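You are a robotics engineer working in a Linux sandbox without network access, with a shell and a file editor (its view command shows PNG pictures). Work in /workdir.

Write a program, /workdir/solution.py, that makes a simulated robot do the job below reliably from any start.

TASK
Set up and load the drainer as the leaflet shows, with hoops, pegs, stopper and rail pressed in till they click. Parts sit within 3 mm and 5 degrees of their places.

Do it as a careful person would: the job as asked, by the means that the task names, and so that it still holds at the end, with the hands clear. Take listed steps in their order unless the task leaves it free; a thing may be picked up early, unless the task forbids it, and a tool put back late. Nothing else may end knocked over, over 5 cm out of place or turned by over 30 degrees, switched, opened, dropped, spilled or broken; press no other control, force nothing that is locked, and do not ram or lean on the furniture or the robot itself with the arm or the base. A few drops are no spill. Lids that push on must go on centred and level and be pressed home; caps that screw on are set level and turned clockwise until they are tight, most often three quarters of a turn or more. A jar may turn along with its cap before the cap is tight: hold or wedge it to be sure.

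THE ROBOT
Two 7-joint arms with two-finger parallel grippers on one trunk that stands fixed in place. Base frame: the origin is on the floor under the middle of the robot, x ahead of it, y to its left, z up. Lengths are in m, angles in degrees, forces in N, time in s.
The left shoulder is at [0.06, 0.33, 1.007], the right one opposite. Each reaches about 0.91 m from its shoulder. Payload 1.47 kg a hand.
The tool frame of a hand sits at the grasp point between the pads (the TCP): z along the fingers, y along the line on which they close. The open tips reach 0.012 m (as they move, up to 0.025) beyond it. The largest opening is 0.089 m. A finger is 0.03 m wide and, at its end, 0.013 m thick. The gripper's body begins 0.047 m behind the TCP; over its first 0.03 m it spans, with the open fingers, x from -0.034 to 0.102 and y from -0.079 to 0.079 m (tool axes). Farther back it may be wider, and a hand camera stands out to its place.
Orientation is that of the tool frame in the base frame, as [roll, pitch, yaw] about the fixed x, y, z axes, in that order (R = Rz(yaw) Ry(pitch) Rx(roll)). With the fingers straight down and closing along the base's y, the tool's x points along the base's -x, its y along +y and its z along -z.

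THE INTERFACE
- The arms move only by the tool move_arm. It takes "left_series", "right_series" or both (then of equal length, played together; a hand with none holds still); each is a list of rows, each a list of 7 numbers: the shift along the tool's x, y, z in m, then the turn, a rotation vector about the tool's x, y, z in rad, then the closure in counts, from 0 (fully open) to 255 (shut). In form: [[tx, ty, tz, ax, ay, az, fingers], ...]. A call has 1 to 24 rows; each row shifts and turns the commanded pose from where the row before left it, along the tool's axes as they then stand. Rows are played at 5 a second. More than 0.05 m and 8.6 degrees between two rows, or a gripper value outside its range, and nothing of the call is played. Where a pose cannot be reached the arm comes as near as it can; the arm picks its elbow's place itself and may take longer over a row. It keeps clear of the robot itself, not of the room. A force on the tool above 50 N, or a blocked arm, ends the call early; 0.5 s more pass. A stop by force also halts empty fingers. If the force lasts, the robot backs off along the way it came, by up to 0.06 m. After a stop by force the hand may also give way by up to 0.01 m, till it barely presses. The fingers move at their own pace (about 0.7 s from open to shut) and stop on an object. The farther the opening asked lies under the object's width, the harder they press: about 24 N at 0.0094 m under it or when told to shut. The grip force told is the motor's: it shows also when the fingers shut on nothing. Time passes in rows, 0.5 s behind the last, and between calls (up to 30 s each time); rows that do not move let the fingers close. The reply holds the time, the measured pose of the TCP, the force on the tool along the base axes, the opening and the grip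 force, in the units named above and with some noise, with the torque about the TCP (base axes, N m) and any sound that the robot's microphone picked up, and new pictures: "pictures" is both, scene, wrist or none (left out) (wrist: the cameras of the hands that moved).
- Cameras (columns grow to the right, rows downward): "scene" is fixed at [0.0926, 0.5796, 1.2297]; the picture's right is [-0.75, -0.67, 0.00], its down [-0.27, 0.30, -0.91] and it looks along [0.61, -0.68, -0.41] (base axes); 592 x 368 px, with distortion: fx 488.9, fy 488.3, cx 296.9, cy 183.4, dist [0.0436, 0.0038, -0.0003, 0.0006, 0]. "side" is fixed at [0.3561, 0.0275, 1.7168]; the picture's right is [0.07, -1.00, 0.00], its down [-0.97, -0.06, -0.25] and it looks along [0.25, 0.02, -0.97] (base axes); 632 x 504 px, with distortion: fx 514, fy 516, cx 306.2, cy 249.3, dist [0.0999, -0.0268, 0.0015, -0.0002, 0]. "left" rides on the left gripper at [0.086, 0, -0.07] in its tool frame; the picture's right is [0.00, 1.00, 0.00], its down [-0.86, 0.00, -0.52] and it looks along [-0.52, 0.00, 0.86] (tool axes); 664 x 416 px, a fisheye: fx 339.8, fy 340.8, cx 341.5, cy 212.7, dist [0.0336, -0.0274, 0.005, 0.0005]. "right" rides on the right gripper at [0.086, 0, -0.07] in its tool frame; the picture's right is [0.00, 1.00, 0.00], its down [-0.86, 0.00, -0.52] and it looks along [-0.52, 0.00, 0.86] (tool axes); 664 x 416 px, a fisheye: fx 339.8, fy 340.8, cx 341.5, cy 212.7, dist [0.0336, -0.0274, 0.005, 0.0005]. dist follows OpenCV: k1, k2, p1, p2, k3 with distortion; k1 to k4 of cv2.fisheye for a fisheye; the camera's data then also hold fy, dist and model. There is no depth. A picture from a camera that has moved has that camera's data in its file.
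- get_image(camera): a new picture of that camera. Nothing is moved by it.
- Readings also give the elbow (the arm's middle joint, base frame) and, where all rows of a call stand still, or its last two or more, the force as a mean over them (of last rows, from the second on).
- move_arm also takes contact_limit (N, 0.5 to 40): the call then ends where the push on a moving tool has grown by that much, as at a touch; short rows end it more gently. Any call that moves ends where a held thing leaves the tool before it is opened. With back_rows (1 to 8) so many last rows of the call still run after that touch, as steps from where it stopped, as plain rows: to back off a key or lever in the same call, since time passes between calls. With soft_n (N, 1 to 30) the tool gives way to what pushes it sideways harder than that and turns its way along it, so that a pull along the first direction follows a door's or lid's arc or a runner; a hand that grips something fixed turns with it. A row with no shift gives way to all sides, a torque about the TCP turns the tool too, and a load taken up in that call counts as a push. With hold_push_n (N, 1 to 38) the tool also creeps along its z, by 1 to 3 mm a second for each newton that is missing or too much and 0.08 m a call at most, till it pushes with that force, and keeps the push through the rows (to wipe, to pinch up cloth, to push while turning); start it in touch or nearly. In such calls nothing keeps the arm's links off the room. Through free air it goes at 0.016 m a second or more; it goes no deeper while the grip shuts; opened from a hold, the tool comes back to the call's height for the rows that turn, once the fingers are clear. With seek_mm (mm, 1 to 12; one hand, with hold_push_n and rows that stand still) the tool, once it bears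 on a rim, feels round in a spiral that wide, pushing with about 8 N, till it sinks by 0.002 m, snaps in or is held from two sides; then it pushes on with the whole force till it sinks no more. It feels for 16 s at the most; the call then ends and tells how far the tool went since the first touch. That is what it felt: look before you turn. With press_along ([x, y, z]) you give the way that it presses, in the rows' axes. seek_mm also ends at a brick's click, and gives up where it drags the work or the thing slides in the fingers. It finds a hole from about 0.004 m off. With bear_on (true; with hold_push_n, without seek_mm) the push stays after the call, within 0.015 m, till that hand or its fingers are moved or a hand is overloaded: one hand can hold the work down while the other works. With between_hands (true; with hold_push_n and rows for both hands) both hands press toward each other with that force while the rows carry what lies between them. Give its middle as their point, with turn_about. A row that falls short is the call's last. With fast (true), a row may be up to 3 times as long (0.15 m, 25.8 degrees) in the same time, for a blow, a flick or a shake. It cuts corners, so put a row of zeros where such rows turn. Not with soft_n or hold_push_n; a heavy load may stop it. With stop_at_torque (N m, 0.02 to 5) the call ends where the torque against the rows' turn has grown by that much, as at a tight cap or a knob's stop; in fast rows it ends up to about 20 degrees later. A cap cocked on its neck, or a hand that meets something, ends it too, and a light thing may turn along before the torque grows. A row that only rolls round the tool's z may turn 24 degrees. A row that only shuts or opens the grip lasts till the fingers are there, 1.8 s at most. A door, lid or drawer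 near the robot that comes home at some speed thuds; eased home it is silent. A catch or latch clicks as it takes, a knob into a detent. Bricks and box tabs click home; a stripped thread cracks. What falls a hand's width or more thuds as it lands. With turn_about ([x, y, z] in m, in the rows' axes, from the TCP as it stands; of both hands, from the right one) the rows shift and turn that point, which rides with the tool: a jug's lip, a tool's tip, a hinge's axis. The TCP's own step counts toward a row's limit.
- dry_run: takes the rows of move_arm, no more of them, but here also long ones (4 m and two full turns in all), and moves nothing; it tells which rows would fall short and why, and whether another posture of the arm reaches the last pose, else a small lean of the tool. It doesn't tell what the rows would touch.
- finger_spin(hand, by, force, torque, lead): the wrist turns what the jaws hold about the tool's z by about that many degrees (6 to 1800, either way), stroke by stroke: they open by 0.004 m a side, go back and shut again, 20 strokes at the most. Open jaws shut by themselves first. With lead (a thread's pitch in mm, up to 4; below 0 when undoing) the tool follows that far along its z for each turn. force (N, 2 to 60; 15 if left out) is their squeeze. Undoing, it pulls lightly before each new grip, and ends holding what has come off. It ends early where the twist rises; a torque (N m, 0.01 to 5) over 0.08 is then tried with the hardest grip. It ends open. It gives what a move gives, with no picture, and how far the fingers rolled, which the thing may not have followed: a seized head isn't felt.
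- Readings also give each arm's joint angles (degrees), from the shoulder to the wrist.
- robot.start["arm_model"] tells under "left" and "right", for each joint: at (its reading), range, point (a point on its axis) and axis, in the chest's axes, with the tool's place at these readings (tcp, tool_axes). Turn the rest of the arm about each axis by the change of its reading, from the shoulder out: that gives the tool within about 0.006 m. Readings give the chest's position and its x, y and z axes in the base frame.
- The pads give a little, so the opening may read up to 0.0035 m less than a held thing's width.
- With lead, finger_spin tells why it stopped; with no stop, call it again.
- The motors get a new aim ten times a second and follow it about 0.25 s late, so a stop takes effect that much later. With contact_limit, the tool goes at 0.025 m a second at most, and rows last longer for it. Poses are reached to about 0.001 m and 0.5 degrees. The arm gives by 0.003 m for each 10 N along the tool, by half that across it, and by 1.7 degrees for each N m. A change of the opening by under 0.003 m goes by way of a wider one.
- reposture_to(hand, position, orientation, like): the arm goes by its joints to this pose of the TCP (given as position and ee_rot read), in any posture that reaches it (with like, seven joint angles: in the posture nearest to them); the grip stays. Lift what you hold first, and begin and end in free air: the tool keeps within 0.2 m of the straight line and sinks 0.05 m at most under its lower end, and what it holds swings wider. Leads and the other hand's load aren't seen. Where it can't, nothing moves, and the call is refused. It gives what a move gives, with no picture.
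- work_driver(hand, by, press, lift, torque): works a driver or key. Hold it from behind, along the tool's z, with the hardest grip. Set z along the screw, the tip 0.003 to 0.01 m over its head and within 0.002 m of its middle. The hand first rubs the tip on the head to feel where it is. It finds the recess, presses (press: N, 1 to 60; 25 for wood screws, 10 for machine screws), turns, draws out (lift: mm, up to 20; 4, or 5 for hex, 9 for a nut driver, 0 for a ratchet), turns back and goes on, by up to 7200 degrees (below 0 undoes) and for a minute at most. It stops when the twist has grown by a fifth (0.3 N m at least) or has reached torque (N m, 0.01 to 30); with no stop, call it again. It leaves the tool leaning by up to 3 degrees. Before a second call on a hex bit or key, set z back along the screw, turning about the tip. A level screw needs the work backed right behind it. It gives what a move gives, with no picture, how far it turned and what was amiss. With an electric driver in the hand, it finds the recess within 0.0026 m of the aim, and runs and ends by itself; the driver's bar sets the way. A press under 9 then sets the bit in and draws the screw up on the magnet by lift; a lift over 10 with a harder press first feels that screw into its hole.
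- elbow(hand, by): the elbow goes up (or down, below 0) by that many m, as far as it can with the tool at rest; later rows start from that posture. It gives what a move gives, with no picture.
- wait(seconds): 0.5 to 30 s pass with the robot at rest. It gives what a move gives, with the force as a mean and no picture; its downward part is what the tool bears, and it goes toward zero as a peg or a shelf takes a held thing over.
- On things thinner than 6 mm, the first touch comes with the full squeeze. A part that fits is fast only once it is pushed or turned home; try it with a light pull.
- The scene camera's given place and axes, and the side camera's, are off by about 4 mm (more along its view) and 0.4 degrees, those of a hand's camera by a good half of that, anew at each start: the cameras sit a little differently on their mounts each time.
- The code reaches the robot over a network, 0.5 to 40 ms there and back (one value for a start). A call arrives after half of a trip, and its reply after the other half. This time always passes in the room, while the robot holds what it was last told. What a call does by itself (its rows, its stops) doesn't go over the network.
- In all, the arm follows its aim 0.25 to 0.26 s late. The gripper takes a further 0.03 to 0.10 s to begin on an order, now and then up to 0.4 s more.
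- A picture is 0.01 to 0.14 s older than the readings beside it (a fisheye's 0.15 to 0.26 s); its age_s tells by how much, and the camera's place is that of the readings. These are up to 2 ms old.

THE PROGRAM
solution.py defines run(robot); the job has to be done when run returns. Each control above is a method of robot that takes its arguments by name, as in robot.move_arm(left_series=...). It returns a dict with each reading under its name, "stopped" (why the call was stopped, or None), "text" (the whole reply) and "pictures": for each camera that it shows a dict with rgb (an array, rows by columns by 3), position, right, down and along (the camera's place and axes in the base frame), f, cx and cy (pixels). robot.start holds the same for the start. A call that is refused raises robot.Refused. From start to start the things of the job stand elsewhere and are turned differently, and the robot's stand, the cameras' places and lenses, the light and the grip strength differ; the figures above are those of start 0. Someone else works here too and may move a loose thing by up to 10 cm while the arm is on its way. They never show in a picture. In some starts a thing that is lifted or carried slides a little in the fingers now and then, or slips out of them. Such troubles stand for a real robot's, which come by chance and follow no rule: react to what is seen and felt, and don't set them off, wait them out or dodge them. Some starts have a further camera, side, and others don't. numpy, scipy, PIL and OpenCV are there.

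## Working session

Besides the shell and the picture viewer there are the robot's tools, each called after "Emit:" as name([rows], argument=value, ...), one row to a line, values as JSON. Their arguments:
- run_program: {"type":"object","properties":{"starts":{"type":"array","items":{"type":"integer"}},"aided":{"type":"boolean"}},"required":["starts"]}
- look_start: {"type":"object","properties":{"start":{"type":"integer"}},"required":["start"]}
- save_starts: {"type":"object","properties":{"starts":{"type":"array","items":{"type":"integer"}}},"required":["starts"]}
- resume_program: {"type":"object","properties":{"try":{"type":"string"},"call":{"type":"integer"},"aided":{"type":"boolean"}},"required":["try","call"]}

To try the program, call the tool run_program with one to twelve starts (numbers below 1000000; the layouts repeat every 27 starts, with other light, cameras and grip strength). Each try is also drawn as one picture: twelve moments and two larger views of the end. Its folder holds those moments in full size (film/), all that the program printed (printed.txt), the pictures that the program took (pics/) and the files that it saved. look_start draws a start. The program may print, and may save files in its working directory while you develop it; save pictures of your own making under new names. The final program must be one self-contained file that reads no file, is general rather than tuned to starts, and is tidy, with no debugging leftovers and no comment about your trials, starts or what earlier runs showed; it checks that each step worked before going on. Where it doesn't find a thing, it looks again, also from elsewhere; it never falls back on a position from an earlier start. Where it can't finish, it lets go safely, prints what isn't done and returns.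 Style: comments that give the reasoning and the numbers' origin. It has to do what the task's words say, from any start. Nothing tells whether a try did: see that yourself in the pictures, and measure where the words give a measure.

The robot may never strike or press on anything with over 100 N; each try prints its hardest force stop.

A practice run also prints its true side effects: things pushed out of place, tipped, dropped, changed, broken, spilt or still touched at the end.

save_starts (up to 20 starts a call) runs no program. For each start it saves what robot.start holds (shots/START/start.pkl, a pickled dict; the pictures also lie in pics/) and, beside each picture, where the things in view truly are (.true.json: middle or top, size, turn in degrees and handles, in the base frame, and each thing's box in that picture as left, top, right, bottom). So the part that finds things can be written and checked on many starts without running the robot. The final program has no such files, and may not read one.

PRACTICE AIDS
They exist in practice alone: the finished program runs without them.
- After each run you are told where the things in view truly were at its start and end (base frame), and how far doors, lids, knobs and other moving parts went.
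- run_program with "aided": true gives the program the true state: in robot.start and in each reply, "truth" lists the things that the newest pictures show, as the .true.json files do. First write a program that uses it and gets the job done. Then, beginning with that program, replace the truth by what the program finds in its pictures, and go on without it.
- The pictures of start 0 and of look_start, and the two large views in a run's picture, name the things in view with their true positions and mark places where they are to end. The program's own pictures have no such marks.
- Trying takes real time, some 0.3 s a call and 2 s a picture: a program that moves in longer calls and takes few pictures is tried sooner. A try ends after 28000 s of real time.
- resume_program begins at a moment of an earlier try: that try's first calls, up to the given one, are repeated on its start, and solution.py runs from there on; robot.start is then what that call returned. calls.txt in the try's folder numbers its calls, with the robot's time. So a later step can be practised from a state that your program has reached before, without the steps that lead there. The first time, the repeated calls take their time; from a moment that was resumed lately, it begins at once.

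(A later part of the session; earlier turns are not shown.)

```bash
cd /workdir; cat src/1_geometry.py src/2_models.py
```

```text
"""Set up and load the dish drainer as its leaflet shows.

The program carries a solid model of every part. The hand cameras find the
parts by matching the models' edges, a planner picks a hand and a grip that
are in reach and free of collisions at both ends of each transfer, and every
part is measured again in the hand, over its place, before it is set down.

Lengths are in metres unless they are written with MM or stand in a model,
and poses are 4 x 4 matrices in the robot's base frame.
"""
import functools
import itertools
import re

import cv2
import numpy as np
from scipy.spatial.transform import Rotation

MM = 0.001
EX, EY, EZ = np.eye(3)


# ---------------------------------------------------------------- poses

def unit(v):
    v = np.asarray(v, float)
    return v / np.maximum(np.linalg.norm(v, axis=-1, keepdims=True), 1e-12)


def pose(turn=np.eye(3), place=(0, 0, 0)):
    """Poses from rotation matrices and positions; both may be stacks."""
    turn, place = np.asarray(turn, float), np.asarray(place, float)
    out = np.zeros(np.broadcast_shapes(turn.shape[:-2], place.shape[:-1]) + (4, 4))
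    out[..., :3, :3], out[..., :3, 3], out[..., 3, 3] = turn, place, 1
    return out


def at(x=0.0, y=0.0, z=0.0):
    return pose(place=(x, y, z))


def spin(vector):
    """Rotation matrices from rotation vectors."""
    vector = np.asarray(vector, float)
    flat = Rotation.from_rotvec(vector.reshape(-1, 3)).as_matrix()
    return flat.reshape(vector.shape + (3,))


def spin_of(turn):
    """Rotation vectors from rotation matrices or poses."""
    flat = Rotation.from_matrix(turn[..., :3, :3].reshape(-1, 3, 3)).as_rotvec()
    return flat.reshape(turn.shape[:-2] + (3,))


def about(axis, degrees):
    return pose(spin(np.radians(degrees) * np.asarray(axis, float)))


def inverse(T):
    back = np.swapaxes(T[..., :3, :3], -1, -2)
    out = T.copy()
    out[..., :3, :3], out[..., :3, 3:] = back, -back @ T[..., :3, 3:]
    return out


def apply(T, points):
    """The points moved by a pose; a stack of poses gives a set of points for each."""
    if T.ndim > 2:
        return np.atleast_2d(points) @ np.swapaxes(T[..., :3, :3], -1, -2) + T[..., None, :3, 3]
    return points @ T[:3, :3].T + T[:3, 3]


def shifted(T, by):
    """The pose moved by a vector given in the base frame."""
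    return pose(T[..., :3, :3], T[..., :3, 3] + by)


def angle_between(a, b):
    return np.degrees(np.arccos(np.clip(np.sum(unit(a) * unit(b), -1), -1, 1)))


def swing(a, b):
    """The smallest rotation, as a vector, that takes direction a to b."""
    return unit(np.cross(a, b)) * np.radians(angle_between(a, b))[..., None]


def apart(a, b):
    """The distance between two poses, and the angle between them in degrees."""
    return (np.linalg.norm(a[..., :3, 3] - b[..., :3, 3], axis=-1),
            np.degrees(np.linalg.norm(spin_of(inverse(a) @ b), axis=-1)))


def between(start, goal, shares):
    """The poses at the given shares of the straight way from start to goal."""
    shares = np.asarray(shares)[..., None]
    return pose(spin(shares * spin_of(goal @ inverse(start))) @ start[:3, :3],
                start[:3, 3] + shares * (goal - start)[:3, 3])


def line(start, goal, step=0.04, turn=8.0):
    """Poses on the straight way after start, at most a step and a turn (degrees) apart."""
    distance, angle = apart(start, goal)
    count = int(max(distance / step, angle / turn)) + 1
    return between(start, goal, np.arange(1, count + 1) / count)


# ---------------------------------------------------------------- shapes
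# A solid is convex and is given by two rings of corners, in mm, that run
# anticlockwise seen from above: the lower ring and the upper one.

def ring(outline, z):
    return np.column_stack([outline, np.full(len(outline), float(z))])


def rectangle(half_x, half_y, x=0, y=0, corner=0):
    signs = np.array([(1, 1), (-1, 1), (-1, -1), (1, -1)])
    middles = signs * (half_x - corner, half_y - corner) + (x, y)
    if not corner:
        return middles.astype(float)
    angles = np.radians(90 * np.arange(4)[:, None] + (0, 22.5, 45, 67.5, 90))
    arcs = corner * np.stack([np.cos(angles), np.sin(angles)], -1)
    return (middles[:, None] + arcs).reshape(-1, 2)


def circle(radius, x=0, y=0, sides=24):
    angles = np.arange(sides) * 2 * np.pi / sides
    return np.column_stack([x + radius * np.cos(angles), y + radius * np.sin(angles)])


def prism(outline, z0, z1):
    return ring(outline, z0), ring(outline, z1)


def box(x0, x1, y0, y1, z0, z1):
    return prism(rectangle(abs(x1 - x0) / 2, abs(y1 - y0) / 2,
                           (x0 + x1) / 2, (y0 + y1) / 2), z0, z1)


def cone(r0, r1, z0, z1, sides=24):
    return ring(circle(r0, sides=sides), z0), ring(circle(r1, sides=sides), z1)


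def wall(outer, inner, z0, z1):
    """The wall between two outlines, as one solid for each side."""
    return [prism(np.array([outer[i - 1], outer[i], inner[i], inner[i - 1]]), z0, z1)
            for i in range(len(outer))]


def inside(points, low, high):
    within = (points > low) & (points < high)
    return within[..., 0] & within[..., 1] & within[..., 2]


class Shape:
    """A union of convex solids, with sample points along its edges.

    marks are closed lines on faces that look up (the mouth of a socket, a
    painted line): they show as edges but need no solid of their own.
    bevel gives, for a place (x, y, z) on an edge, the radius to which it is rounded.
    """

    def __init__(self, solids, marks=(), spacing=3.0, bevel=lambda x, y, z: 0 * z):
        self.corners = np.vstack([r for solid in solids for r in solid]) * MM
        self.low, self.high = self.corners.min(0), self.corners.max(0)
        self.middle, self.radius = (self.low + self.high) / 2, np.linalg.norm(self.high - self.low) / 2
        normals, offsets, lines = [], [], []
        for lower, upper in solids:
            sides = unit(np.cross(np.roll(lower, -1, 0) - lower, upper - lower))
            normals.append(np.vstack([sides, -EZ, EZ]))
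            offsets.append(np.r_[np.sum(sides * lower, 1), -lower[0, 2], upper[0, 2]] * MM)
            caps = np.tile(EZ, (len(sides), 1))
            lines += [(lower, np.roll(lower, -1, 0), sides, -caps),
                      (upper, np.roll(upper, -1, 0), sides, caps),
                      (lower, upper, np.roll(sides, 1, 0), sides)]
        self.normals, self.offsets = np.vstack(normals), np.concatenate(offsets)
        self.firsts = np.cumsum([0] + [len(n) for n in normals[:-1]])
        self.spacing = spacing * MM
        if spacing:
            self.sample_edges(lines, marks, spacing)
            self.bevels = bevel(*self.points.T / MM) * ~self.smooth * MM

    def sample_edges(self, lines, marks, spacing):
        """Keep, for each sample, its direction and the two faces that meet there."""
        solid_count = sum(len(line[0]) for line in lines)
        for mark in marks:
            up = np.tile(EZ, (len(mark), 1))
            lines = lines + [(mark, np.roll(mark, -1, 0), up, up)]
        start, end, first, second = (np.vstack(column) for column in zip(*lines))
        length = np.linalg.norm(end - start, axis=1)
        reached = np.cumsum(length)
        stations = np.arange(spacing / 2, reached[-1], spacing)
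        i = np.searchsorted(reached, stations)
        along = unit(end - start)[i]
        points = (end[i] - along * (reached[i] - stations)[:, None]) * MM
        first, second, marked = first[i], second[i], i >= solid_count
        smooth = (angle_between(first, second) < 31) & ~marked
        # Probe the three quarters round an edge that its own solid leaves
        # free. With one or all three filled, two solids merely join there.
        filled = sum((self.distance(points + 0.2 * MM * side) < 0).astype(int)
                     for side in (first - second, second - first, first + second))
        buried = self.distance(points + 0.2 * MM * (first + second)) < 0
        keep = np.where(smooth | marked, ~buried, filled == 0)
        self.points, self.along, self.smooth = points[keep], along[keep], smooth[keep]
        self.first, self.second = first[keep], second[keep]

    def distance(self, points):
        """Signed distance, a little short beyond edges and corners."""
        heights = self.normals @ points.T - self.offsets[:, None]
        return functools.reduce(np.minimum, (faces.max(0) for faces in np.split(heights, self.firsts[1:])))

    def nearest(self, points, far):
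        """For each set of points, the least distance from the shape, up to `far`."""
        close = inside(points, self.low - far, self.high + far)
        distances = np.full(close.shape, far)
        if close.any():
            distances[close] = self.distance(points[close])
        return distances.min(-1, initial=far)

    def hides(self, points, eye):
        """Which points the shape hides from the eye (both in its own frame)."""
        rays = eye - points
        share = np.clip(np.sum((self.middle - points) * rays, 1) / np.sum(rays * rays, 1), 0, 1)
        near = np.linalg.norm(points + share[:, None] * rays - self.middle, axis=1) < self.radius
        hidden = np.zeros(len(points), bool)
        if near.any():
            here = points[near] @ self.normals.T - self.offsets
            there = self.normals @ eye - self.offsets
            with np.errstate(divide="ignore", invalid="ignore"):
                crossing = here / (here - there)
            enters = np.where(here > 0, np.where(there > 0, 2, crossing), 0)
            leaves = np.where(there > 0, crossing, 1)
            crossed = (np.maximum.reduceat(enters, self.firsts, axis=1)
                       < np.minimum.reduceat(leaves, self.firsts, axis=1))
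            outside = np.maximum.reduceat(there, self.firsts) > 0   # not the camera's own case
            hidden[near] = crossed[:, outside].any(1)
        return hidden

    def facing(self, eye):
        """Edge samples that face the eye: sharp creases, and the outline of what is round."""
        rays = eye - self.points
        first, second = np.sum(rays * self.first, 1) > 0, np.sum(rays * self.second, 1) > 0
        return np.flatnonzero(np.where(self.smooth | (self.bevels > 0), first != second, first | second))

    def apparent(self, chosen, eye):
        """Where the samples show: a rounded edge does so where the ray grazes it."""
        points, outward = self.points[chosen], self.first[chosen] + self.second[chosen]
        grazed = unit(np.cross(self.along[chosen], eye - points))
        grazed *= np.sign(np.sum(grazed * outward, 1, keepdims=True))
        return points + self.bevels[chosen, None] * (grazed - outward)

    def skin(self, chosen):
        """The samples lifted just off the surface, so that they do not hide themselves."""
        return self.points[chosen] + 0.3 * MM * (self.first[chosen] + self.second[chosen])


# ---------------------------------------------------------------- the parts
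# All sizes are in mm and were measured on the parts. Each part's frame has its
# origin under its foot and z up, as it stands in the finished drainer.

FLOOR = 8                                   # the tray's floor and the seat of every socket
HOOP_SLOTS = [(-110, 0), (-80, 0), (-50, 0)]
PEG_SOCKETS = [(8, 35), (8, -35)]
DRAIN = (75, -52)
RAIL_SLOT = (117, 15)

BASE = Shape(
    [prism(rectangle(131.5, 71.5, corner=8.5), 0, FLOOR)]
    + wall(rectangle(135, 75, corner=12), rectangle(131.5, 71.5, corner=8.5), 0, 16)
    + [prism(rectangle(9.5, 28.5, *p), FLOOR, 20) for p in HOOP_SLOTS]
    + [box(-120, -40, 31 * s, 36 * s, FLOOR, 30) for s in (1, -1)]
    + [prism(circle(12, *p), FLOOR, 20) for p in PEG_SOCKETS]
    + [prism(circle(12, *DRAIN), FLOOR, 16), prism(rectangle(9.5, 53.5, *RAIL_SLOT), FLOOR, 20)],
    [ring(rectangle(6.7, 25.7, *p), 20) for p in HOOP_SLOTS]
    + [ring(circle(7.7, *p), 20) for p in PEG_SOCKETS]
    + [ring(circle(6.6, *DRAIN), 16), ring(rectangle(6.7, 50.7, *RAIL_SLOT), 20)],
    spacing=4)

# The parts board, with z = 0 on its top. Its holders are things to keep off.
BOARD_HALF, BOARD_THICKNESS = (330, 140), 12
SAUCER_RACKS = (-196, -261)
HOLDERS = ([(9.5, 28.5, x, -94.5, 8) for x in (-110, -65, -20)]
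           + [(9.5, 53.5, 185, 55, 8), (22, 5.2, 240, -85, 25)])
BOARD = Shape(
    [prism(rectangle(*BOARD_HALF), -BOARD_THICKNESS, 0)]
    + [prism(rectangle(*h[:4]), 0, h[4]) for h in HOLDERS]
    + [prism(circle(10.5, x, -94.5), 0, 8) for x in (30, 75)]
    + [box(x + 8 * s, x + 12 * s, 2, 118, 0, 65) for x in SAUCER_RACKS for s in (1, -1)],
    spacing=5)

# What surrounds the board, in its frame: the table, the leaflet that leans back
# behind it, the crate at one end and the kitchen things at the other.
ROOM = Shape([box(-900, 900, -160, 450, -60, -BOARD_THICKNESS),
              (ring(rectangle(215, 103, 0, 247), -BOARD_THICKNESS), ring(rectangle(215, 10, 0, 340), 258)),
              box(348, 750, -101, 290, -BOARD_THICKNESS, 40),
              box(-800, -345, -140, 170, -BOARD_THICKNESS, 60),
              box(-800, -215, 170, 350, -BOARD_THICKNESS, 200)], spacing=15)

HOOP = Shape([box(-6, 6, -25, 25, 0, 17.5), box(-6, 6, -25, 25, 69, 78)]
             + [box(-6, 6, 18 * s, 25 * s, 17.5, 69) for s in (1, -1)],
             bevel=lambda x, y, z: 2 * ((abs(y) > 24) | (z < 1) | (z > 77)))
PEG = Shape([cone(7, 7, 0, 57), cone(7, 6.3, 57, 57.7)], spacing=2)
STOPPER = Shape([cone(6, 6, 0, 8), cone(8.8, 8.8, 8, 23.6)], spacing=1.5)
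RAIL = Shape([box(-6, 6, -50, 50, 0, 15.7)]
             + [box(-2.5, 2.5, 42.4 * s, 48.4 * s, 15.7, 120) for s in (1, -1)]
             + [box(-2.5, 2.5, -42.4, 42.4, z, z + 10) for z in (41.7, 102)])
# The cup's hook is on its +x side; two pairs of ribs form the divider's groove.
CUP = Shape([box(-25.5, 14.5, -34, 34, 0, 3)]
            + [box(x, x + 3, -34, 34, 0, 85) for x in (-28.5, 14.5)]
            + [box(-28.5, 17.5, 34 * s, 37 * s, 0, 85) for s in (1, -1)]
            + [box(14.5, 28.5, -35, 35, 85, 88), box(25.5, 28.5, -35, 35, 72, 85)]
            + [box(x, x + 3.5, 2.4 * s, 5.2 * s, 3, 80) for x in (-25.5, 11) for s in (1, -1)],
            bevel=lambda x, y, z: 5 * ((abs(y) > 36) & (z > 0.1) & (z < 84.9)))
DIVIDER = Shape([box(-18.5, 18.5, -1.5, 1.5, 0, 84), box(-13.5, 13.5, -6, 6, 84, 99)])
# The saucer's z is its axis and points to its hollow side.
SAUCER = Shape([cone(30, 60, 0, 9.5, 48), cone(60, 60, 9.5, 14, 48)],
               [ring(circle(60.1, sides=48), 9.5)], spacing=4)
GLASS = Shape([cone(28.3, 23.7, 0, 71.5, 36)])    # upside down, mouth at z = 0


def tip_reach(opening):
    """How far the finger tips stand beyond the TCP: the fingers swing on 60 mm links."""
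    return np.sqrt(0.06 ** 2 - (opening / 2 - 0.007) ** 2) - 0.035


@functools.lru_cache(maxsize=None)
def hand_shape(opening_mm):
    """The gripper, its camera and the wrist, in the tool frame."""
    half, tip = opening_mm / 2, tip_reach(opening_mm * MM) / MM
    solids = [box(-34, 34, -52, 52, -155, -46), box(-57, -33, -18, 18, -122, -78),
              box(34, 80, -8, 8, -132, -88), box(73, 110, -17, 17, -106, -64), cone(40, 40, -250, -155, 8),
              box(-8, 8, -86, 86, -90, -70), (ring(rectangle(8, 86), -70), ring(rectangle(8, 76), -46))]
    for s in (1, -1):
        solids += [box(-15, 15, s * half, s * (half + 7), tip - 38, tip),
                   box(-12, 12, s * half, s * (half + 13), tip - 40, tip - 10),
                   (ring(rectangle(15, 17, 0, s * (half + 19)), tip - 66),
                    ring(rectangle(15, 7, 0, s * (half + 11)), tip - 38))]
    return Shape(solids, spacing=0)


# Colours as log(red / green), log(blue / green) and log(brightness / the
# picture's median), each with its tolerance. Shade changes only the last.
COLOURS = {"teal": ((-0.65, -0.05, 0.0), (0.22, 0.15, 1.0)),
           "orange": ((0.52, -0.85, 0.3), (0.15, 0.22, 1.0)),
           "amber": ((0.38, -0.42, -0.2), (0.13, 0.17, 0.7)),
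           "blue": ((-0.22, 0.40, -0.2), (0.18, 0.20, 1.0)),
           "black": ((0.03, -0.06, -1.15), (0.15, 0.15, 0.35)),
           "pale": ((0.02, -0.05, 0.65), (0.13, 0.13, 0.5)),
           "brown": ((0.13, -0.11, -0.2), (0.13, 0.13, 0.4))}


def lattice(xs, ys, zs):
    return np.array(list(itertools.product(xs, ys, zs)), float)


LEANS = sorted({s * a for s in (1, -1) for a in (0, 10, 20, 30, 45, 60, 70, 80, 90, 105, 120, 135, 150)})
ALL_ROUND = range(0, 180, 30)


def pinch(point, across, width, cost=0.0, toward=-EZ, leans=LEANS, turns=(0,)):
    """The grips that close on a point (mm) of a part, as (frame, width, cost).

    The hand may lean about the line on which it closes and have its camera on
    either side. It is best along `toward`, the way in which the part is pushed.
    """
    return [(about(EZ, turn) @ pose(np.column_stack([np.cross(y, toward), y, toward]), np.array(point) * MM)
             @ about(EY, lean), width * MM, cost + (lean / 75) ** 2)
            for y in (across, -across) for lean in leans for turn in turns]


class Kind:
    """What the parts of one kind have in common.

    core: points inside the part (mm) that show its colour from every side.
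    stances: the ways it can rest, as turns; the first is how it is laid out.
    twins: the turns about its z that leave it the same (more than two: it is round).
    """

    def __init__(self, name, shape, colour, core, stances=(np.eye(4),), twins=(0,), grips=()):
        self.name, self.shape, self.round = name, shape, len(twins) > 2
        self.colour, self.core = list(COLOURS).index(colour), np.asarray(core, float) * MM
        self.twins = np.array([about(EZ, angle) for angle in twins])
        self.stances = [self.resting(turn) for turn in stances]
        self.frames, self.widths, self.costs = (np.array([g[i] for g in grips]) for i in range(3))

    def resting(self, turn):
        """The pose with that turn in which its middle is over the origin and its lowest corner at z = 0."""
        return shifted(turn, -apply(turn, self.shape.corners)[:, 2].min() * EZ
                       - apply(turn, self.shape.middle) * (1, 1, 0))

    def askew(self):
        """All the ways in which it may lean on other things, about 22 degrees apart."""
        span = 360 / len(self.twins)
        return [self.resting(about(EY, tilt) @ about(EZ, roll))
                for tilt in np.linspace(0, 180, 9)
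                for roll in np.linspace(0, span, int(span * np.sin(np.radians(tilt)) / 25) + 1, endpoint=False)]


UPRIGHT, INVERTED, ROUND = np.eye(4), about(EX, 180), range(0, 360, 30)
TRAY = Kind("base", BASE, "pale", lattice((-25, 40, 95), (-20, 20, 55), (FLOOR,)))
PARTS_BOARD = Kind("board", BOARD, "brown", lattice((-300, -150, 150, 300), (-125, -40), (0,)))
SURROUNDINGS = Kind("room", ROOM, "pale", ())
HOOPS = Kind("hoop", HOOP, "teal",
             np.vstack([lattice((0,), (-21.5, 21.5), (12, 32, 52, 73)), lattice((0,), (-7, 7), (12, 73))]),
             (UPRIGHT, about(EY, 90), about(EX, 90)), (0, 180),
             pinch((0, 0, 72), EX, 12) + pinch((0, 0, 68), EY, 50, 0.5))
PEGS = Kind("peg", PEG, "orange", lattice((0,), (0,), (13, 23, 33, 43, 53)),
            (UPRIGHT, about(EY, 90)), ROUND, pinch((0, 0, 48), EY, 14, turns=ALL_ROUND))
STOPPERS = Kind("stopper", STOPPER, "black", lattice((-4, 4), (-4, 4), (12, 20)),
                (UPRIGHT, about(EY, 90), INVERTED), ROUND, pinch((0, 0, 19), EY, 17.6, turns=ALL_ROUND))
RAILS = Kind("rail", RAIL, "teal", lattice((0,), (-44, -22, 0, 22, 44), (12,)),
             (UPRIGHT, about(EY, 91.5)), (0, 180),
             pinch((0, 0, 107), EX, 5) + pinch((0, 45.4, 78), EY, 6, 2) + pinch((0, -45.4, 78), EY, 6, 2))
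CUPS = Kind("cup", CUP, "pale", lattice((-24, 13), (-32, 0, 32), (40, 80)),
            (UPRIGHT, about(EY, -90), about(EX, 90), about(EX, -90), about(EY, 80), INVERTED),
            grips=pinch((0, 0, 79), EX, 57) + pinch((-5.5, 0, 73), EY, 74, 0.6)
            + pinch((-5.5, 35.5, 77), EY, 3, 1.5) + pinch((-5.5, -35.5, 77), EY, 3, 1.5))
# Held by the very end of its head, the divider goes home with the pads still above the cup.
DIVIDERS = Kind("divider", DIVIDER, "teal",
                np.vstack([lattice((-13, 13), (0,), (6, 30, 54, 78)), lattice((-8, 8), (0,), (92,))]),
                (about(EX, 87), about(EY, 90)), (0, 180),
                pinch((0, 0, 101.5), EX, 27, leans=(-85, -80, 80, 85))
                + pinch((0, 0, 92), EX, 27, 0.3) + pinch((0, 0, 92), EY, 12, 0.3)
                + pinch((0, 0, 62), EX, 37, 0.3) + pinch((8, 0, 62), EY, 3, 0.5) + pinch((-8, 0, 62), EY, 3, 0.5))
# A saucer lines up with the pads, so they must lie on its wall, which slopes by 18 degrees.
SAUCERS = Kind("saucer", SAUCER, "blue", ring(circle(60, sides=24), 12),
               (about(EY, 90), UPRIGHT, INVERTED), range(0, 360, 15),
               pinch((51, 0, 9), unit((-9.5, 0, 30)), 4.7, toward=unit((-30, 0, -9.5)),
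                     leans=(0,), turns=range(0, 360, 15)))
GLASSES = Kind("glass", GLASS, "amber", lattice((-10, 10), (-10, 10), (30, 66)),
               (UPRIGHT, about(EY, 86.3), INVERTED), range(0, 360, 15),
               pinch((0, 0, 65), EY, 49, leans=(-60, -45, -30, -20, -10, 0, 10, 20, 30, 45, 60), turns=range(0, 180, 15)))
CLICKING = (HOOPS, PEGS, STOPPERS, RAILS)


class Thing:
    """One thing in the room, as the program believes it to be."""

    def __init__(self, kind, place):
        self.kind, self.shape, self.pose = kind, kind.shape, place
        self.outlined = None

    def outline(self):
        """Its edge samples in the base frame, and the box round them."""
        if self.outlined is None or self.outlined[0] is not self.pose:
            points = apply(self.pose, self.shape.points)
            self.outlined = self.pose, points, points.min(0) - 2 * MM, points.max(0) + 2 * MM
        return self.outlined[1:]

    @property
    def middle(self):
        return apply(self.pose, self.shape.middle)

    def twin_of(self, goal):
        """Of the poses in which the thing looks as it would at the goal, the one nearest its own."""
        if self.kind.round:
            return pose(spin(swing(self.pose[:3, 2], goal[:3, 2])) @ self.pose[:3, :3], goal[:3, 3])
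        return min(goal @ self.kind.twins, key=lambda twin: apart(self.pose, twin)[1])

    def misfit(self, goal):
        """How far its middle is from where the goal has it, and by how many degrees it is turned."""
        centre = at(*self.shape.middle)
        return apart(self.pose @ centre, self.twin_of(goal) @ centre)


def gaps(shape, places, things, far):
    """For each of the poses, how near the shape comes to any of the things, up to `far`.

    Its corners are held against their faces, and their edges against its faces.
    """
    corners = apply(places, shape.corners)
    low, high = corners.min((0, 1)) - far, corners.max((0, 1)) + far
    least, edges = np.full(len(places), far), [np.zeros((0, 3))]
    for thing in things:
        points, bottom, top = thing.outline()
        if np.all((bottom < high) & (top > low)):
            least = np.minimum(least, thing.shape.nearest(apply(inverse(thing.pose) @ places, shape.corners), far))
            edges.append(points[inside(points, low, high)])
    return np.minimum(least, shape.nearest(apply(inverse(places), np.vstack(edges)), far))
```

```bash
cd /workdir; cat src/3_vision.py src/4_arm.py
```

```text
# ---------------------------------------------------------------- pictures

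def edge_field(image):
    """Edge contrast times (cos, sin) of twice the gradient's angle, from all three colours."""
    gx, gy = (cv2.Scharr(image, cv2.CV_32F, *d, scale=1 / 32) for d in ((1, 0), (0, 1)))
    total = np.ones((1, 3), np.float32)
    field = np.dstack([cv2.transform(gx * gx - gy * gy, total), cv2.transform(2 * gx * gy, total)])
    size = np.sqrt(cv2.magnitude(field[..., 0], field[..., 1])) + 1e-3
    # Contrast is taken relative to the local brightness, so shade counts like sun.
    level = cv2.GaussianBlur(cv2.transform(image, total / 3), (0, 0), 3) + 25
    return field / (size * level)[..., None]


def sample(image, pixels):
    pixels = pixels.astype(np.float32)
    return cv2.remap(image, pixels[..., 0], pixels[..., 1], cv2.INTER_LINEAR)


class Sight:
    """What the camera of an arm sees with the tool at a pose; hands are (shape, pose)."""

    def __init__(self, arm, tool, hands):
        self.arm, self.tool, self.hands = arm, tool, hands

    @property
    def camera(self):
        return self.tool @ self.arm.mount

    def project(self, points):
        """Pixels of points, by OpenCV's fisheye model."""
        lens, local = self.arm.lens, apply(inverse(self.camera), points)
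        aside = np.hypot(local[..., 0], local[..., 1]) + 1e-9
        angle = np.arctan2(aside, local[..., 2])
        bent = angle * np.polyval([*lens["dist"][::-1], 1], angle ** 2)
        scale = (bent / aside)[..., None] * (lens["f"], lens["fy"])
        return local[..., :2] * scale + (lens["cx"], lens["cy"])

    def shows(self, points, blockers=()):
        """Which points lie in the picture and behind neither a hand nor a blocker."""
        camera, pixels = self.camera, self.project(points)
        height, width = self.arm.lens["rgb"].shape[:2]
        seen = np.all((pixels > 6) & (pixels < (width - 6, height - 6)), -1)
        seen &= angle_between(points - camera[:3, 3], camera[:3, 2]) < 58   # the corners are black
        for shape, place in [*self.hands, *blockers]:
            back = inverse(place)
            seen[seen] = ~shape.hides(apply(back, points[seen]), apply(back, camera[:3, 3]))
        return seen


class View(Sight):
    """A picture that the camera of an arm has taken where it is now."""

    def __init__(self, rgb, arm, hands):
        super().__init__(arm, arm.pose, hands)
        self.image = cv2.GaussianBlur(rgb.astype(np.float32), (0, 0), 0.6)
        self.edges = edge_field(self.image)

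    def tints(self):
        """How well each pixel fits each of the colours (0 to 255)."""
        red, green, blue = cv2.split(np.log(self.image + 4))
        measures = np.dstack([red - green, blue - green, green - np.median(green)])
        return np.dstack([255 * np.exp(-0.5 * np.sum(((measures - middle) / spread) ** 2, -1))
                          for middle, spread in np.float32(list(COLOURS.values()))]).astype(np.uint8)


class Trace:
    """The edges of one thing in one view, and the picture's edges near each of them."""

    PEAKS = 5

    def __init__(self, thing, view, scene, window):
        shape, place, camera = thing.shape, thing.pose, view.camera
        eye = apply(inverse(place), camera[:3, 3])
        chosen = shape.facing(eye)
        blockers = [(t.shape, t.pose) for t in scene if t is not thing] + [(shape, place)]
        chosen = chosen[view.shows(apply(place, shape.skin(chosen)), blockers)]
        self.thing, self.view, self.chosen = thing, view, chosen
        self.points = apply(place, shape.apparent(chosen, eye))
        self.pixels = view.project(self.points)
        if not len(chosen):
            return
        slopes = np.stack([view.project(self.points + 1e-4 * e) - self.pixels
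                           for e in np.eye(3)], -1) / 1e-4
        tangent = np.einsum("nij,nj->ni", slopes, shape.along[chosen] @ place[:3, :3].T)
        self.normal = unit(tangent[:, ::-1] * (1, -1))
        self.slope = np.einsum("ni,nij->nj", self.normal, slopes)
        # Errors along an edge go together, so 20 pixels of it count as one reading.
        self.weight = np.linalg.norm(tangent, axis=1) * shape.spacing / 20
        self.find_peaks(window)

    def find_peaks(self, window):
        steps = np.arange(-window, window + 0.1, 0.5)
        nx, ny = self.normal.T
        field = sample(self.view.edges, self.pixels[:, None] + steps[:, None] * self.normal[:, None])
        line = field[..., 0] * (nx * nx - ny * ny)[:, None] + field[..., 1] * (2 * nx * ny)[:, None]
        before, here, after = line[:, :-4], line[:, 2:-2], line[:, 4:]
        is_peak = (here > line[:, 1:-3]) & (here >= line[:, 3:-1])
        # Grain gives contrasts of up to 0.012; from 0.04 on an edge is beyond doubt.
        strength = np.where(is_peak, np.clip((here - 0.012) / 0.03, 0, 1), 0)
        vertex = 0.5 * (before - after) / np.minimum(before - 2 * here + after, -1e-6)
        best = np.argsort(-strength * here, axis=1)[:, :self.PEAKS]
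        self.offsets = np.take_along_axis(steps[2:-2] + np.clip(vertex, -0.5, 0.5), best, 1)
        self.strength = np.take_along_axis(strength, best, 1)

    def slopes_for(self, centre, axes):
        """Pixels across each edge for a shift along, and a turn about, the given axes."""
        return np.hstack([self.slope @ axes, np.cross(self.points - centre, self.slope) @ axes])

    def agreement(self):
        """For each edge sample, how well an edge of the picture lies on it (0 to 1)."""
        return (self.strength * np.exp(-0.5 * (self.offsets / 1.2) ** 2)).max(1)


def traces(things, views, scene, window=3):
    found = (Trace(thing, view, scene, window) for thing in things for view in views)
    return [t for t in found if len(t.chosen) >= 8]


def doubt(shift, turn, axes=np.eye(3), lever=np.zeros(3)):
    """How far a pose may be off: mm along, and degrees about, each of three axes.

    lever leads from the point about which the thing turns to its middle.
    """
    spread = np.zeros((6, 6))
    spread[:3, :3] = axes * np.asarray(shift) * MM
    spread[3:, 3:] = axes * np.radians(turn)
    spread[:3, 3:] = np.cross(spread[3:, 3:].T, lever).T
    return spread


def settle_edges(slopes, found, start, blur, tries):
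    """The most likely unknowns (in units of their doubt), by annealed soft matching.

    Each edge sample is drawn to the picture's edges near it. The pull reaches
    `blur` pixels at first and narrows, so that close parallel edges sort
    themselves out. Several starting guesses are run and the best one is kept.
    """
    offsets, strength, weight = (np.concatenate([getattr(t, k) for t in found])
                                 for k in ("offsets", "strength", "weight"))
    guesses = start + np.random.default_rng(0).normal(size=(tries, len(start))) * 0.8
    guesses[0] = start
    for width in np.geomspace(blur, 0.7, 14):
        misses = offsets - ((guesses - start) @ slopes.T)[..., None]
        pulls = strength * np.exp(-0.5 * (misses / width) ** 2)
        support = pulls.sum(-1) + 0.08
        score = np.log(support) @ weight - 0.5 * np.sum(guesses ** 2, 1)
        trust = weight / support / width ** 2
        stiffness = slopes.T * (trust * pulls.sum(-1))[:, None] @ slopes + np.eye(len(start))
        force = (trust * (pulls * misses).sum(-1)) @ slopes - guesses
        guesses = guesses + np.linalg.solve(stiffness, force[..., None])[..., 0]
    return guesses[np.argmax(score)]


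def fit(doubts, views, scene, window=10, arms=()):
    """Move the things (doubts: thing -> doubt) so that their edges match the views.

    With arms, the mounts of their cameras are fitted as well. The robot's data
    have them about 3 mm and 0.25 degrees off.
    """
    owners = [*doubts, *arms]
    spreads = {**doubts, **{arm: doubt(3.5, 0.3) for arm in arms}}
    first = {**{t: t.pose for t in doubts}, **{arm: arm.mount for arm in arms}}
    slots = {owner: slice(6 * i, 6 * i + 6) for i, owner in enumerate(owners)}
    unknowns = np.zeros(6 * len(owners))
    for reach, tries in ((window, 1 if arms else 12), (max(window / 2, 4), 1), (4, 1)):
        found = traces(doubts, views, scene, reach)
        if not found:
            return []
        rows = []
        for t in found:
            row = np.zeros((len(t.points), len(unknowns)))
            row[:, slots[t.thing]] = t.slopes_for(t.thing.middle, np.eye(3)) @ spreads[t.thing]
            if t.view.arm in arms:
                camera = t.view.camera
                row[:, slots[t.view.arm]] = (-t.slopes_for(camera[:3, 3], camera[:3, :3])
                                             @ spreads[t.view.arm])
            rows.append(row)
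        unknowns = settle_edges(np.vstack(rows), found, unknowns, reach / 3, tries)
        for owner in owners:
            shift, turn = np.split(spreads[owner] @ unknowns[slots[owner]], 2)
            if owner in doubts:
                middle = apply(first[owner], owner.shape.middle)
                owner.pose = pose(spin(turn), middle + shift) @ at(*-middle) @ first[owner]
            else:
                owner.mount = first[owner] @ pose(spin(turn), shift)
    return traces(doubts, views, scene)


def length(found):
    """How much edge is traced, in readings."""
    return sum(t.weight.sum() for t in found)


def match(found):
    """The share of the traced edges that the pictures bear out."""
    return sum(t.agreement() @ t.weight for t in found) / length(found) if found else 0.0


def tint(thing, views, scene):
    """How well the thing's core shows its colour where nothing else hides it."""
    core, values = apply(thing.pose, thing.kind.core), []
    blockers = [(t.shape, t.pose) for t in scene if t is not thing]
    for view in views:
        seen = view.shows(core + 0.5 * MM * EZ, blockers)
        if seen.any():
            values.append(sample(view.tints[..., thing.kind.colour], view.project(core[seen])[None])[0])
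    return np.concatenate(values).mean() / 255 if values else 0.0


class Search:
    """Looks for things by stacking the views, as seen from above, level by level.

    An edge or a colour that really lies at a level falls on the same spot in
    all views; anything higher or lower is smeared out.
    """

    BINS = 8

    def __init__(self, views, low, high, cell):
        self.views, self.cell, self.low = views, cell, np.array(low[:2])
        self.size = 8 * np.ceil((np.array(high[:2]) - self.low) / cell / 8).astype(int)
        self.levels = {}

    def level(self, index):
        """Evidence for edges in each of the directions, then for each colour."""
        if index not in self.levels:
            # Projecting every eighth point is enough: the lens bends smoothly.
            xs, ys = (low + self.cell * (np.arange(-8, n + 8, 8) + 3.5) for low, n in zip(self.low, self.size))
            points = lattice(xs, ys, (index * 2 * self.cell,))
            edges = tints = count = 0
            for view in self.views:
                coarse = np.column_stack([view.project(points), view.shows(points)])
                fine = cv2.resize(np.float32(coarse).reshape(len(xs), len(ys), 3), None, fx=8, fy=8)[8:-8, 8:-8]
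                seen = np.float32(fine[..., 2:] > 0.75)
                field = edge_field(sample(view.image, fine))
                edges = edges + seen * field / (cv2.magnitude(field[..., 0], field[..., 1])[..., None] + 0.04)
                tints, count = tints + seen * sample(view.tints, fine), count + seen
            edges, tints = edges / np.maximum(count, 1.5), tints / np.maximum(count, 1.5) / 255
            angles = 2 * np.pi * np.arange(self.BINS) / self.BINS
            maps = [cv2.dilate(edges @ np.float32([np.cos(a), np.sin(a)]), np.ones((3, 3))) for a in angles]
            self.levels[index] = np.stack(maps + list(np.moveaxis(tints, -1, 0))).astype(np.float16)
        return self.levels[index]

    def template(self, kind, stance):
        """The level edges that show from above, and their directions."""
        shape, eye = kind.shape, apply(inverse(stance), np.array([0.01, 0.02, 2.0]))
        chosen = shape.facing(eye)
        chosen = chosen[~shape.hides(shape.skin(chosen), eye)]
        along = shape.along[chosen] @ stance[:3, :3].T
        level = np.flatnonzero(np.abs(along[:, 2]) < 0.6)
        level = level[np.random.default_rng(0).permutation(len(level))[:90]]
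        return apply(stance, shape.points[chosen[level]]), along[level]

    def gather(self, points, channels, cache):
        """The mean evidence under the points, for every place of their origin."""
        total = np.zeros(self.size, np.float32)
        steps = np.round(points / (self.cell, self.cell, 2 * self.cell)).astype(int)
        for (i, j, k), channel in zip(steps, channels):
            if (k, channel) not in cache:
                cache[k, channel] = self.level(k)[channel].astype(np.float32)
            source = cache[k, channel][max(i, 0):max(self.size[0] + i, 0), max(j, 0):max(self.size[1] + j, 0)]
            total[max(-i, 0):, max(-j, 0):][:source.shape[0], :source.shape[1]] += source
        return total / len(points)

    def score(self, kind, option, points, along, core, cache):
        """Edges times colour. A little of each is granted, so that neither rules a place out alone."""
        dx, dy, _ = (along @ option[:3, :3].T).T
        bins = np.round(-np.arctan2(dy, dx) / np.pi * self.BINS).astype(int) % self.BINS
        return ((self.gather(apply(option, points), bins, cache) + 0.05)
                * (self.gather(apply(option, core), [self.BINS + kind.colour] * len(core), cache) + 0.1))

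    def guesses(self, kind, stances, heights):
        """Poses of a kind, resting in one of the stances at one of the heights; the likeliest first."""
        found = []
        for stance in stances:
            points, along = self.template(kind, stance)
            core, cache, plumb = apply(stance, kind.core), {}, abs(stance[2, 2]) > 0.99
            span = 360 / len(kind.twins) if plumb else 360
            turns = int(np.radians(span) * np.hypot(*points.T[:2]).max() / (2.5 * self.cell)) + 1
            turns = 1 if kind.round and plumb else turns
            for z in heights:
                options = [at(z=z) @ about(EZ, yaw) for yaw in np.arange(turns) * span / turns]
                scores = np.array([self.score(kind, option, points, along, core, cache) for option in options])
                best, which = scores.max(0), scores.argmax(0)
                peaks = np.argwhere(best == cv2.dilate(best, np.ones((9, 9))))
                for cell in sorted(map(tuple, peaks), key=lambda cell: -best[cell])[:10]:
                    found.append((best[cell], at(*self.low + self.cell * np.array(cell)) @ options[which[cell]] @ stance))
        return [place for _, place in sorted(found, key=lambda entry: -entry[0])]


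# ---------------------------------------------------------------- the arms

class Trouble(Exception):
    """A step went wrong in a way that a new look and a new try may mend."""


class Arm:
    """One arm: its readings, its kinematics and its moves."""

    # Elbow up, with the wrist bent down, to either side, or up.
    SEEDS = np.radians([(0, 15, 0, 100, q5, q6, 0) for q5, q6 in ((0, 50), (-80, 50), (80, 50), (0, -45))])
    # The arm as balls: from the elbow to the wrist, then wrist, body, camera and fingers.
    FOREARM = np.linspace(0, 1, 5)[:, None]
    HAND = np.array([(0, 0, -0.17), (0, 0.04, -0.08), (0, -0.04, -0.08), (0.08, 0, -0.085),
                     (0, 0.03, -0.01), (0, -0.03, -0.01)])
    RADII = np.array([0.085, 0.075, 0.07, 0.07, 0.075, 0.06, 0.06, 0.06, 0.04, 0.045, 0.045])

    def __init__(self, robot, side, listen):
        start, model = robot.start, robot.start["arm_model"][side]
        chest = pose(np.transpose(start["chest axes"]), start["chest position"])
        self.robot, self.side, self.listen = robot, side, listen
        self.pivots, self.axes = apply(chest, np.array(model["point"])), unit(model["axis"]) @ chest[:3, :3].T
        self.zero, self.limits = np.radians(model["at"]), np.radians(model["range"])
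        self.tool = chest @ pose(spin(spin_of(np.transpose(model["tool_axes"]))), model["tcp"])
        self.load = self.hold = None        # the thing in the hand, and its pose in the tool frame
        self.closure = self.troubles = 0     # troubles: how often a step has failed with this load
        self.pose = None
        self.read(start)
        self.aim = self.pose                # the commanded pose, which the rows shift and turn
        self.lens = start["pictures"][side]
        camera = np.column_stack([self.lens[axis] for axis in ("right", "down", "along")])
        self.mount = inverse(self.pose) @ pose(spin(spin_of(camera)), self.lens["position"])

    def read(self, reply):
        def reading(name):
            return np.array(reply[f"{self.side}_{name}"], float)

        now = pose(Rotation.from_euler("xyz", reading("ee_rot"), degrees=True).as_matrix(), reading("position"))
        self.trail, self.pose = np.array([now if self.pose is None else self.pose, now]), now
        self.joints, self.width = np.radians(reading("joint angles")), float(reading("gripper_width"))
        if self.load:
            self.load.pose = self.pose @ self.hold

    @property
    def shape(self):
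        return hand_shape(round(self.width / MM))

    def forward(self, joints):
        """For a stack of postures: the tool's pose and each joint's pivot and axis."""
        turns = spin((joints - self.zero)[..., None] * self.axes)
        links = pose(turns, self.pivots - np.einsum("...ij,...j->...i", turns, self.pivots))
        for i in range(1, 7):
            links[..., i, :, :] = links[..., i - 1, :, :] @ links[..., i, :, :]
        pivots, axes = (np.einsum("...ij,...j->...i", links[..., :3, :3], v) for v in (self.pivots, self.axes))
        return links[..., 6, :, :] @ self.tool, pivots + links[..., :3, 3], axes

    def solve(self, goals, joints, rounds, ease=0.0):
        """Damped least squares, as the robot follows rows; ease draws the elbow upright.

        Gives the joints and whether they reach the goals. 0.3 m weighs turns against shifts.
        """
        for _ in range(rounds):
            tools, pivots, axes = self.forward(joints)
            miss = np.concatenate([(goals - tools)[..., :3, 3], 0.3 * spin_of(goals @ inverse(tools))], -1)
            slopes = np.concatenate([np.cross(axes, tools[..., None, :3, 3] - pivots), 0.3 * axes], -1)
            drift = -ease * joints * (0, 0, 1, 0, 0.15, 0, 0)
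            wanted = miss - np.einsum("...i,...ij->...j", drift, slopes)
            gram = np.swapaxes(slopes, -1, -2) @ slopes + 1e-4 * np.eye(6)
            change = drift + (slopes @ np.linalg.solve(gram, wanted[..., None]))[..., 0]
            joints = joints + change / np.maximum(1, np.abs(change).max(-1, keepdims=True) / 0.5)
        return joints, np.linalg.norm(miss, axis=-1) < 2 * MM

    def strain(self, joints):
        """What a posture costs: joints near their ends, the elbow swung out or nearly straight."""
        spare = np.degrees(np.minimum(joints - self.limits[:, 0], self.limits[:, 1] - joints))
        degrees = np.degrees(joints)
        cost = (2 * np.sum(np.maximum(1 - spare / 45, 0) ** 2, -1) + (degrees[..., 2] / 70) ** 2
                + (degrees[..., 4] / 150) ** 2 + np.maximum((70 - degrees[..., 3]) / 25, 0) ** 2)
        # The arm is at full stretch with the elbow at 28 degrees. Plans are made with
        # an empty hand and keep a reserve, which may be used up once the load is taken.
        reserve = 0 if self.load else 4
        return np.where((spare.min(-1) > 3 + reserve) & (degrees[..., 3] > 34 + reserve), cost, np.inf)

    def postures(self, goals):
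        """For each goal a posture from each seed, and its strain (infinite if out of reach)."""
        flat = goals.reshape(-1, 4, 4)
        joints = np.zeros((len(flat), len(self.SEEDS), 7))
        strain = np.full(joints.shape[:2], np.inf)
        # The wrist is 0.25 m behind the TCP and gets no farther than 0.74 m from the shoulder.
        within = np.linalg.norm(flat[:, :3, 3] - 0.25 * flat[:, :3, 2] - self.pivots[0], axis=1) < 0.74
        chosen = np.flatnonzero(within & (flat[:, 2, 2] < 0.1))
        if len(chosen):
            _, first, copies = np.unique(flat[chosen].reshape(-1, 16).round(2), axis=0,
                                         return_index=True, return_inverse=True)
            found, reached = self.solve(flat[chosen[first], None], np.tile(self.SEEDS, (len(first), 1, 1)), 22, 0.3)
            found = (found + np.pi) % (2 * np.pi) - np.pi
            joints[chosen] = found[copies.ravel()]
            strain[chosen] = np.where(reached, self.strain(found), np.inf)[copies.ravel()]
        return joints.reshape(goals.shape[:-2] + joints.shape[1:]), strain.reshape(goals.shape[:-2] + (-1,))

    def track(self, path, joints):
        """The postures that the arm will take along a path, as far as it can keep to it."""
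        track = []
        for goal in path:
            joints, reached = self.solve(goal, joints, 4)
            # The robot slows down for a joint that has far to go; 25 to 30 degrees in a row is a wrist flip.
            flips = track and np.degrees(np.abs(joints - track[-1])).max() > (30 if self.load else 25)
            if not reached or flips or np.isinf(self.strain(joints)):
                break
            track.append(joints)
        return np.array(track)

    def follow(self, path, joints):
        """The postures along a path, or None if the arm cannot keep to all of it."""
        track = self.track(path, joints)
        return track if len(track) == len(path) else None

    def balls(self, joints):
        tools, pivots, _ = self.forward(np.atleast_2d(joints))
        forearm = pivots[:, None, 3] + self.FOREARM * (pivots[:, None, 4] - pivots[:, None, 3])
        return np.concatenate([forearm, apply(tools, self.HAND)], 1)

    def distance_to(self, other, joints):
        """How near this arm comes, in any of the postures, to the other arm and what they hold."""
        mine, theirs = self.balls(joints), other.balls(other.joints)[0]
        least = (np.linalg.norm(mine[:, :, None] - theirs, axis=-1) - self.RADII[:, None] - self.RADII).min()
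        if self.load:
            middles = apply(self.forward(np.atleast_2d(joints))[0] @ self.hold, self.load.shape.middle)
            least = min(least, (np.linalg.norm(middles - theirs, axis=-1) - self.RADII).min() - self.load.shape.radius)
        if other.load:
            least = min(least, (np.linalg.norm(mine - other.load.middle, axis=-1) - self.RADII).min()
                        - other.load.shape.radius)
        return least

    def command(self, rows, **options):
        """Play rows of six numbers; tells whether the arm was stopped."""
        reply = self.robot.move_arm(**{self.side + "_series": [[*row, self.closure] for row in rows.tolist()]}, **options)
        self.read(reply)
        self.listen(reply)
        self.aim = functools.reduce(np.matmul, pose(spin(rows[:, 3:]), rows[:, :3]), self.aim)
        if reply["stopped"] or "hold_push_n" in options or apart(self.aim, self.pose)[0] > 5 * MM:
            self.aim = self.pose
        if self.load and self.has_lost_it():
            raise Trouble(f"the {self.load.kind.name} has left the {self.side} hand")
        return bool(reply["stopped"])

    def has_lost_it(self):
        return self.width < self.gripped - min(5 * MM, self.gripped / 2)

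    def play(self, path, **options):
        """Move through the poses, a row for each; tells whether the arm was stopped on the way."""
        steps = inverse(np.concatenate([[self.aim], path[:-1]])) @ path
        rows = np.column_stack([steps[:, :3, 3], spin_of(steps)])
        return any(self.command(rows[i:i + 24], **options) for i in range(0, len(rows), 24))

    def move(self, path):
        """Follow a path through free air."""
        # Half a degree of error at the start of a long way puts its end 5 mm off; much more is a hindrance.
        if self.play(path) or apart(self.pose, path[-1])[0] > 15 * MM:
            raise Trouble(f"the {self.side} arm did not get where it was sent")

    def feel(self, goal, force=3.0):
        """Move straight to a pose, slowly; tells whether a touch ended the move."""
        return self.play(line(self.aim, goal, 5 * MM, 2), contact_limit=force)

    def steady(self, goal, gauge):
        """Work the tool onto a pose; tells whether it touched something.

        The columns of gauge are three directions, each divided by the miss that is allowed along it.
        The joints stick and slip, which scatters the tool by about 0.5 mm round
        its aim. Making up for all of a miss would add to that, so only half is.
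        """
        for _ in range(6):
            if np.linalg.norm((goal - self.pose)[:3, 3] @ gauge) < 1 and apart(self.pose, goal)[1] < 0.4:
                break
            self.aim = between(self.aim, self.pose, 0.5)
            if self.feel(goal):
                return True
        return False

    def jaws(self, opening):
        """Set the opening; the counts are evenly spread over the 89 mm."""
        closure = max(round(255 * (1 - opening / 0.0889)), 0)
        if closure != self.closure:
            self.closure = closure
            self.command(np.zeros((2, 6)))

    def take(self, thing, hold):
        self.load, self.hold, self.gripped, self.troubles = thing, hold, self.width, 0
        thing.pose = self.pose @ hold
        self.taken_from = thing.middle

    def let_go(self, opening):
        self.load = None
        self.jaws(opening)

    def reposture(self, goal, joints):
        """Go to a pose by the joints; tells whether the robot found a way."""
        orientation = Rotation.from_matrix(goal[:3, :3]).as_euler("xyz", degrees=True)
        try:
            reply = self.robot.reposture_to(hand=self.side, position=goal[:3, 3].tolist(),
                                            orientation=orientation.tolist(), like=np.degrees(joints).tolist())
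        except self.robot.Refused:
            return False
        self.read(reply)
        self.listen(reply)
        self.aim = goal if apart(goal, self.pose)[0] < 5 * MM else self.pose
        return True
```

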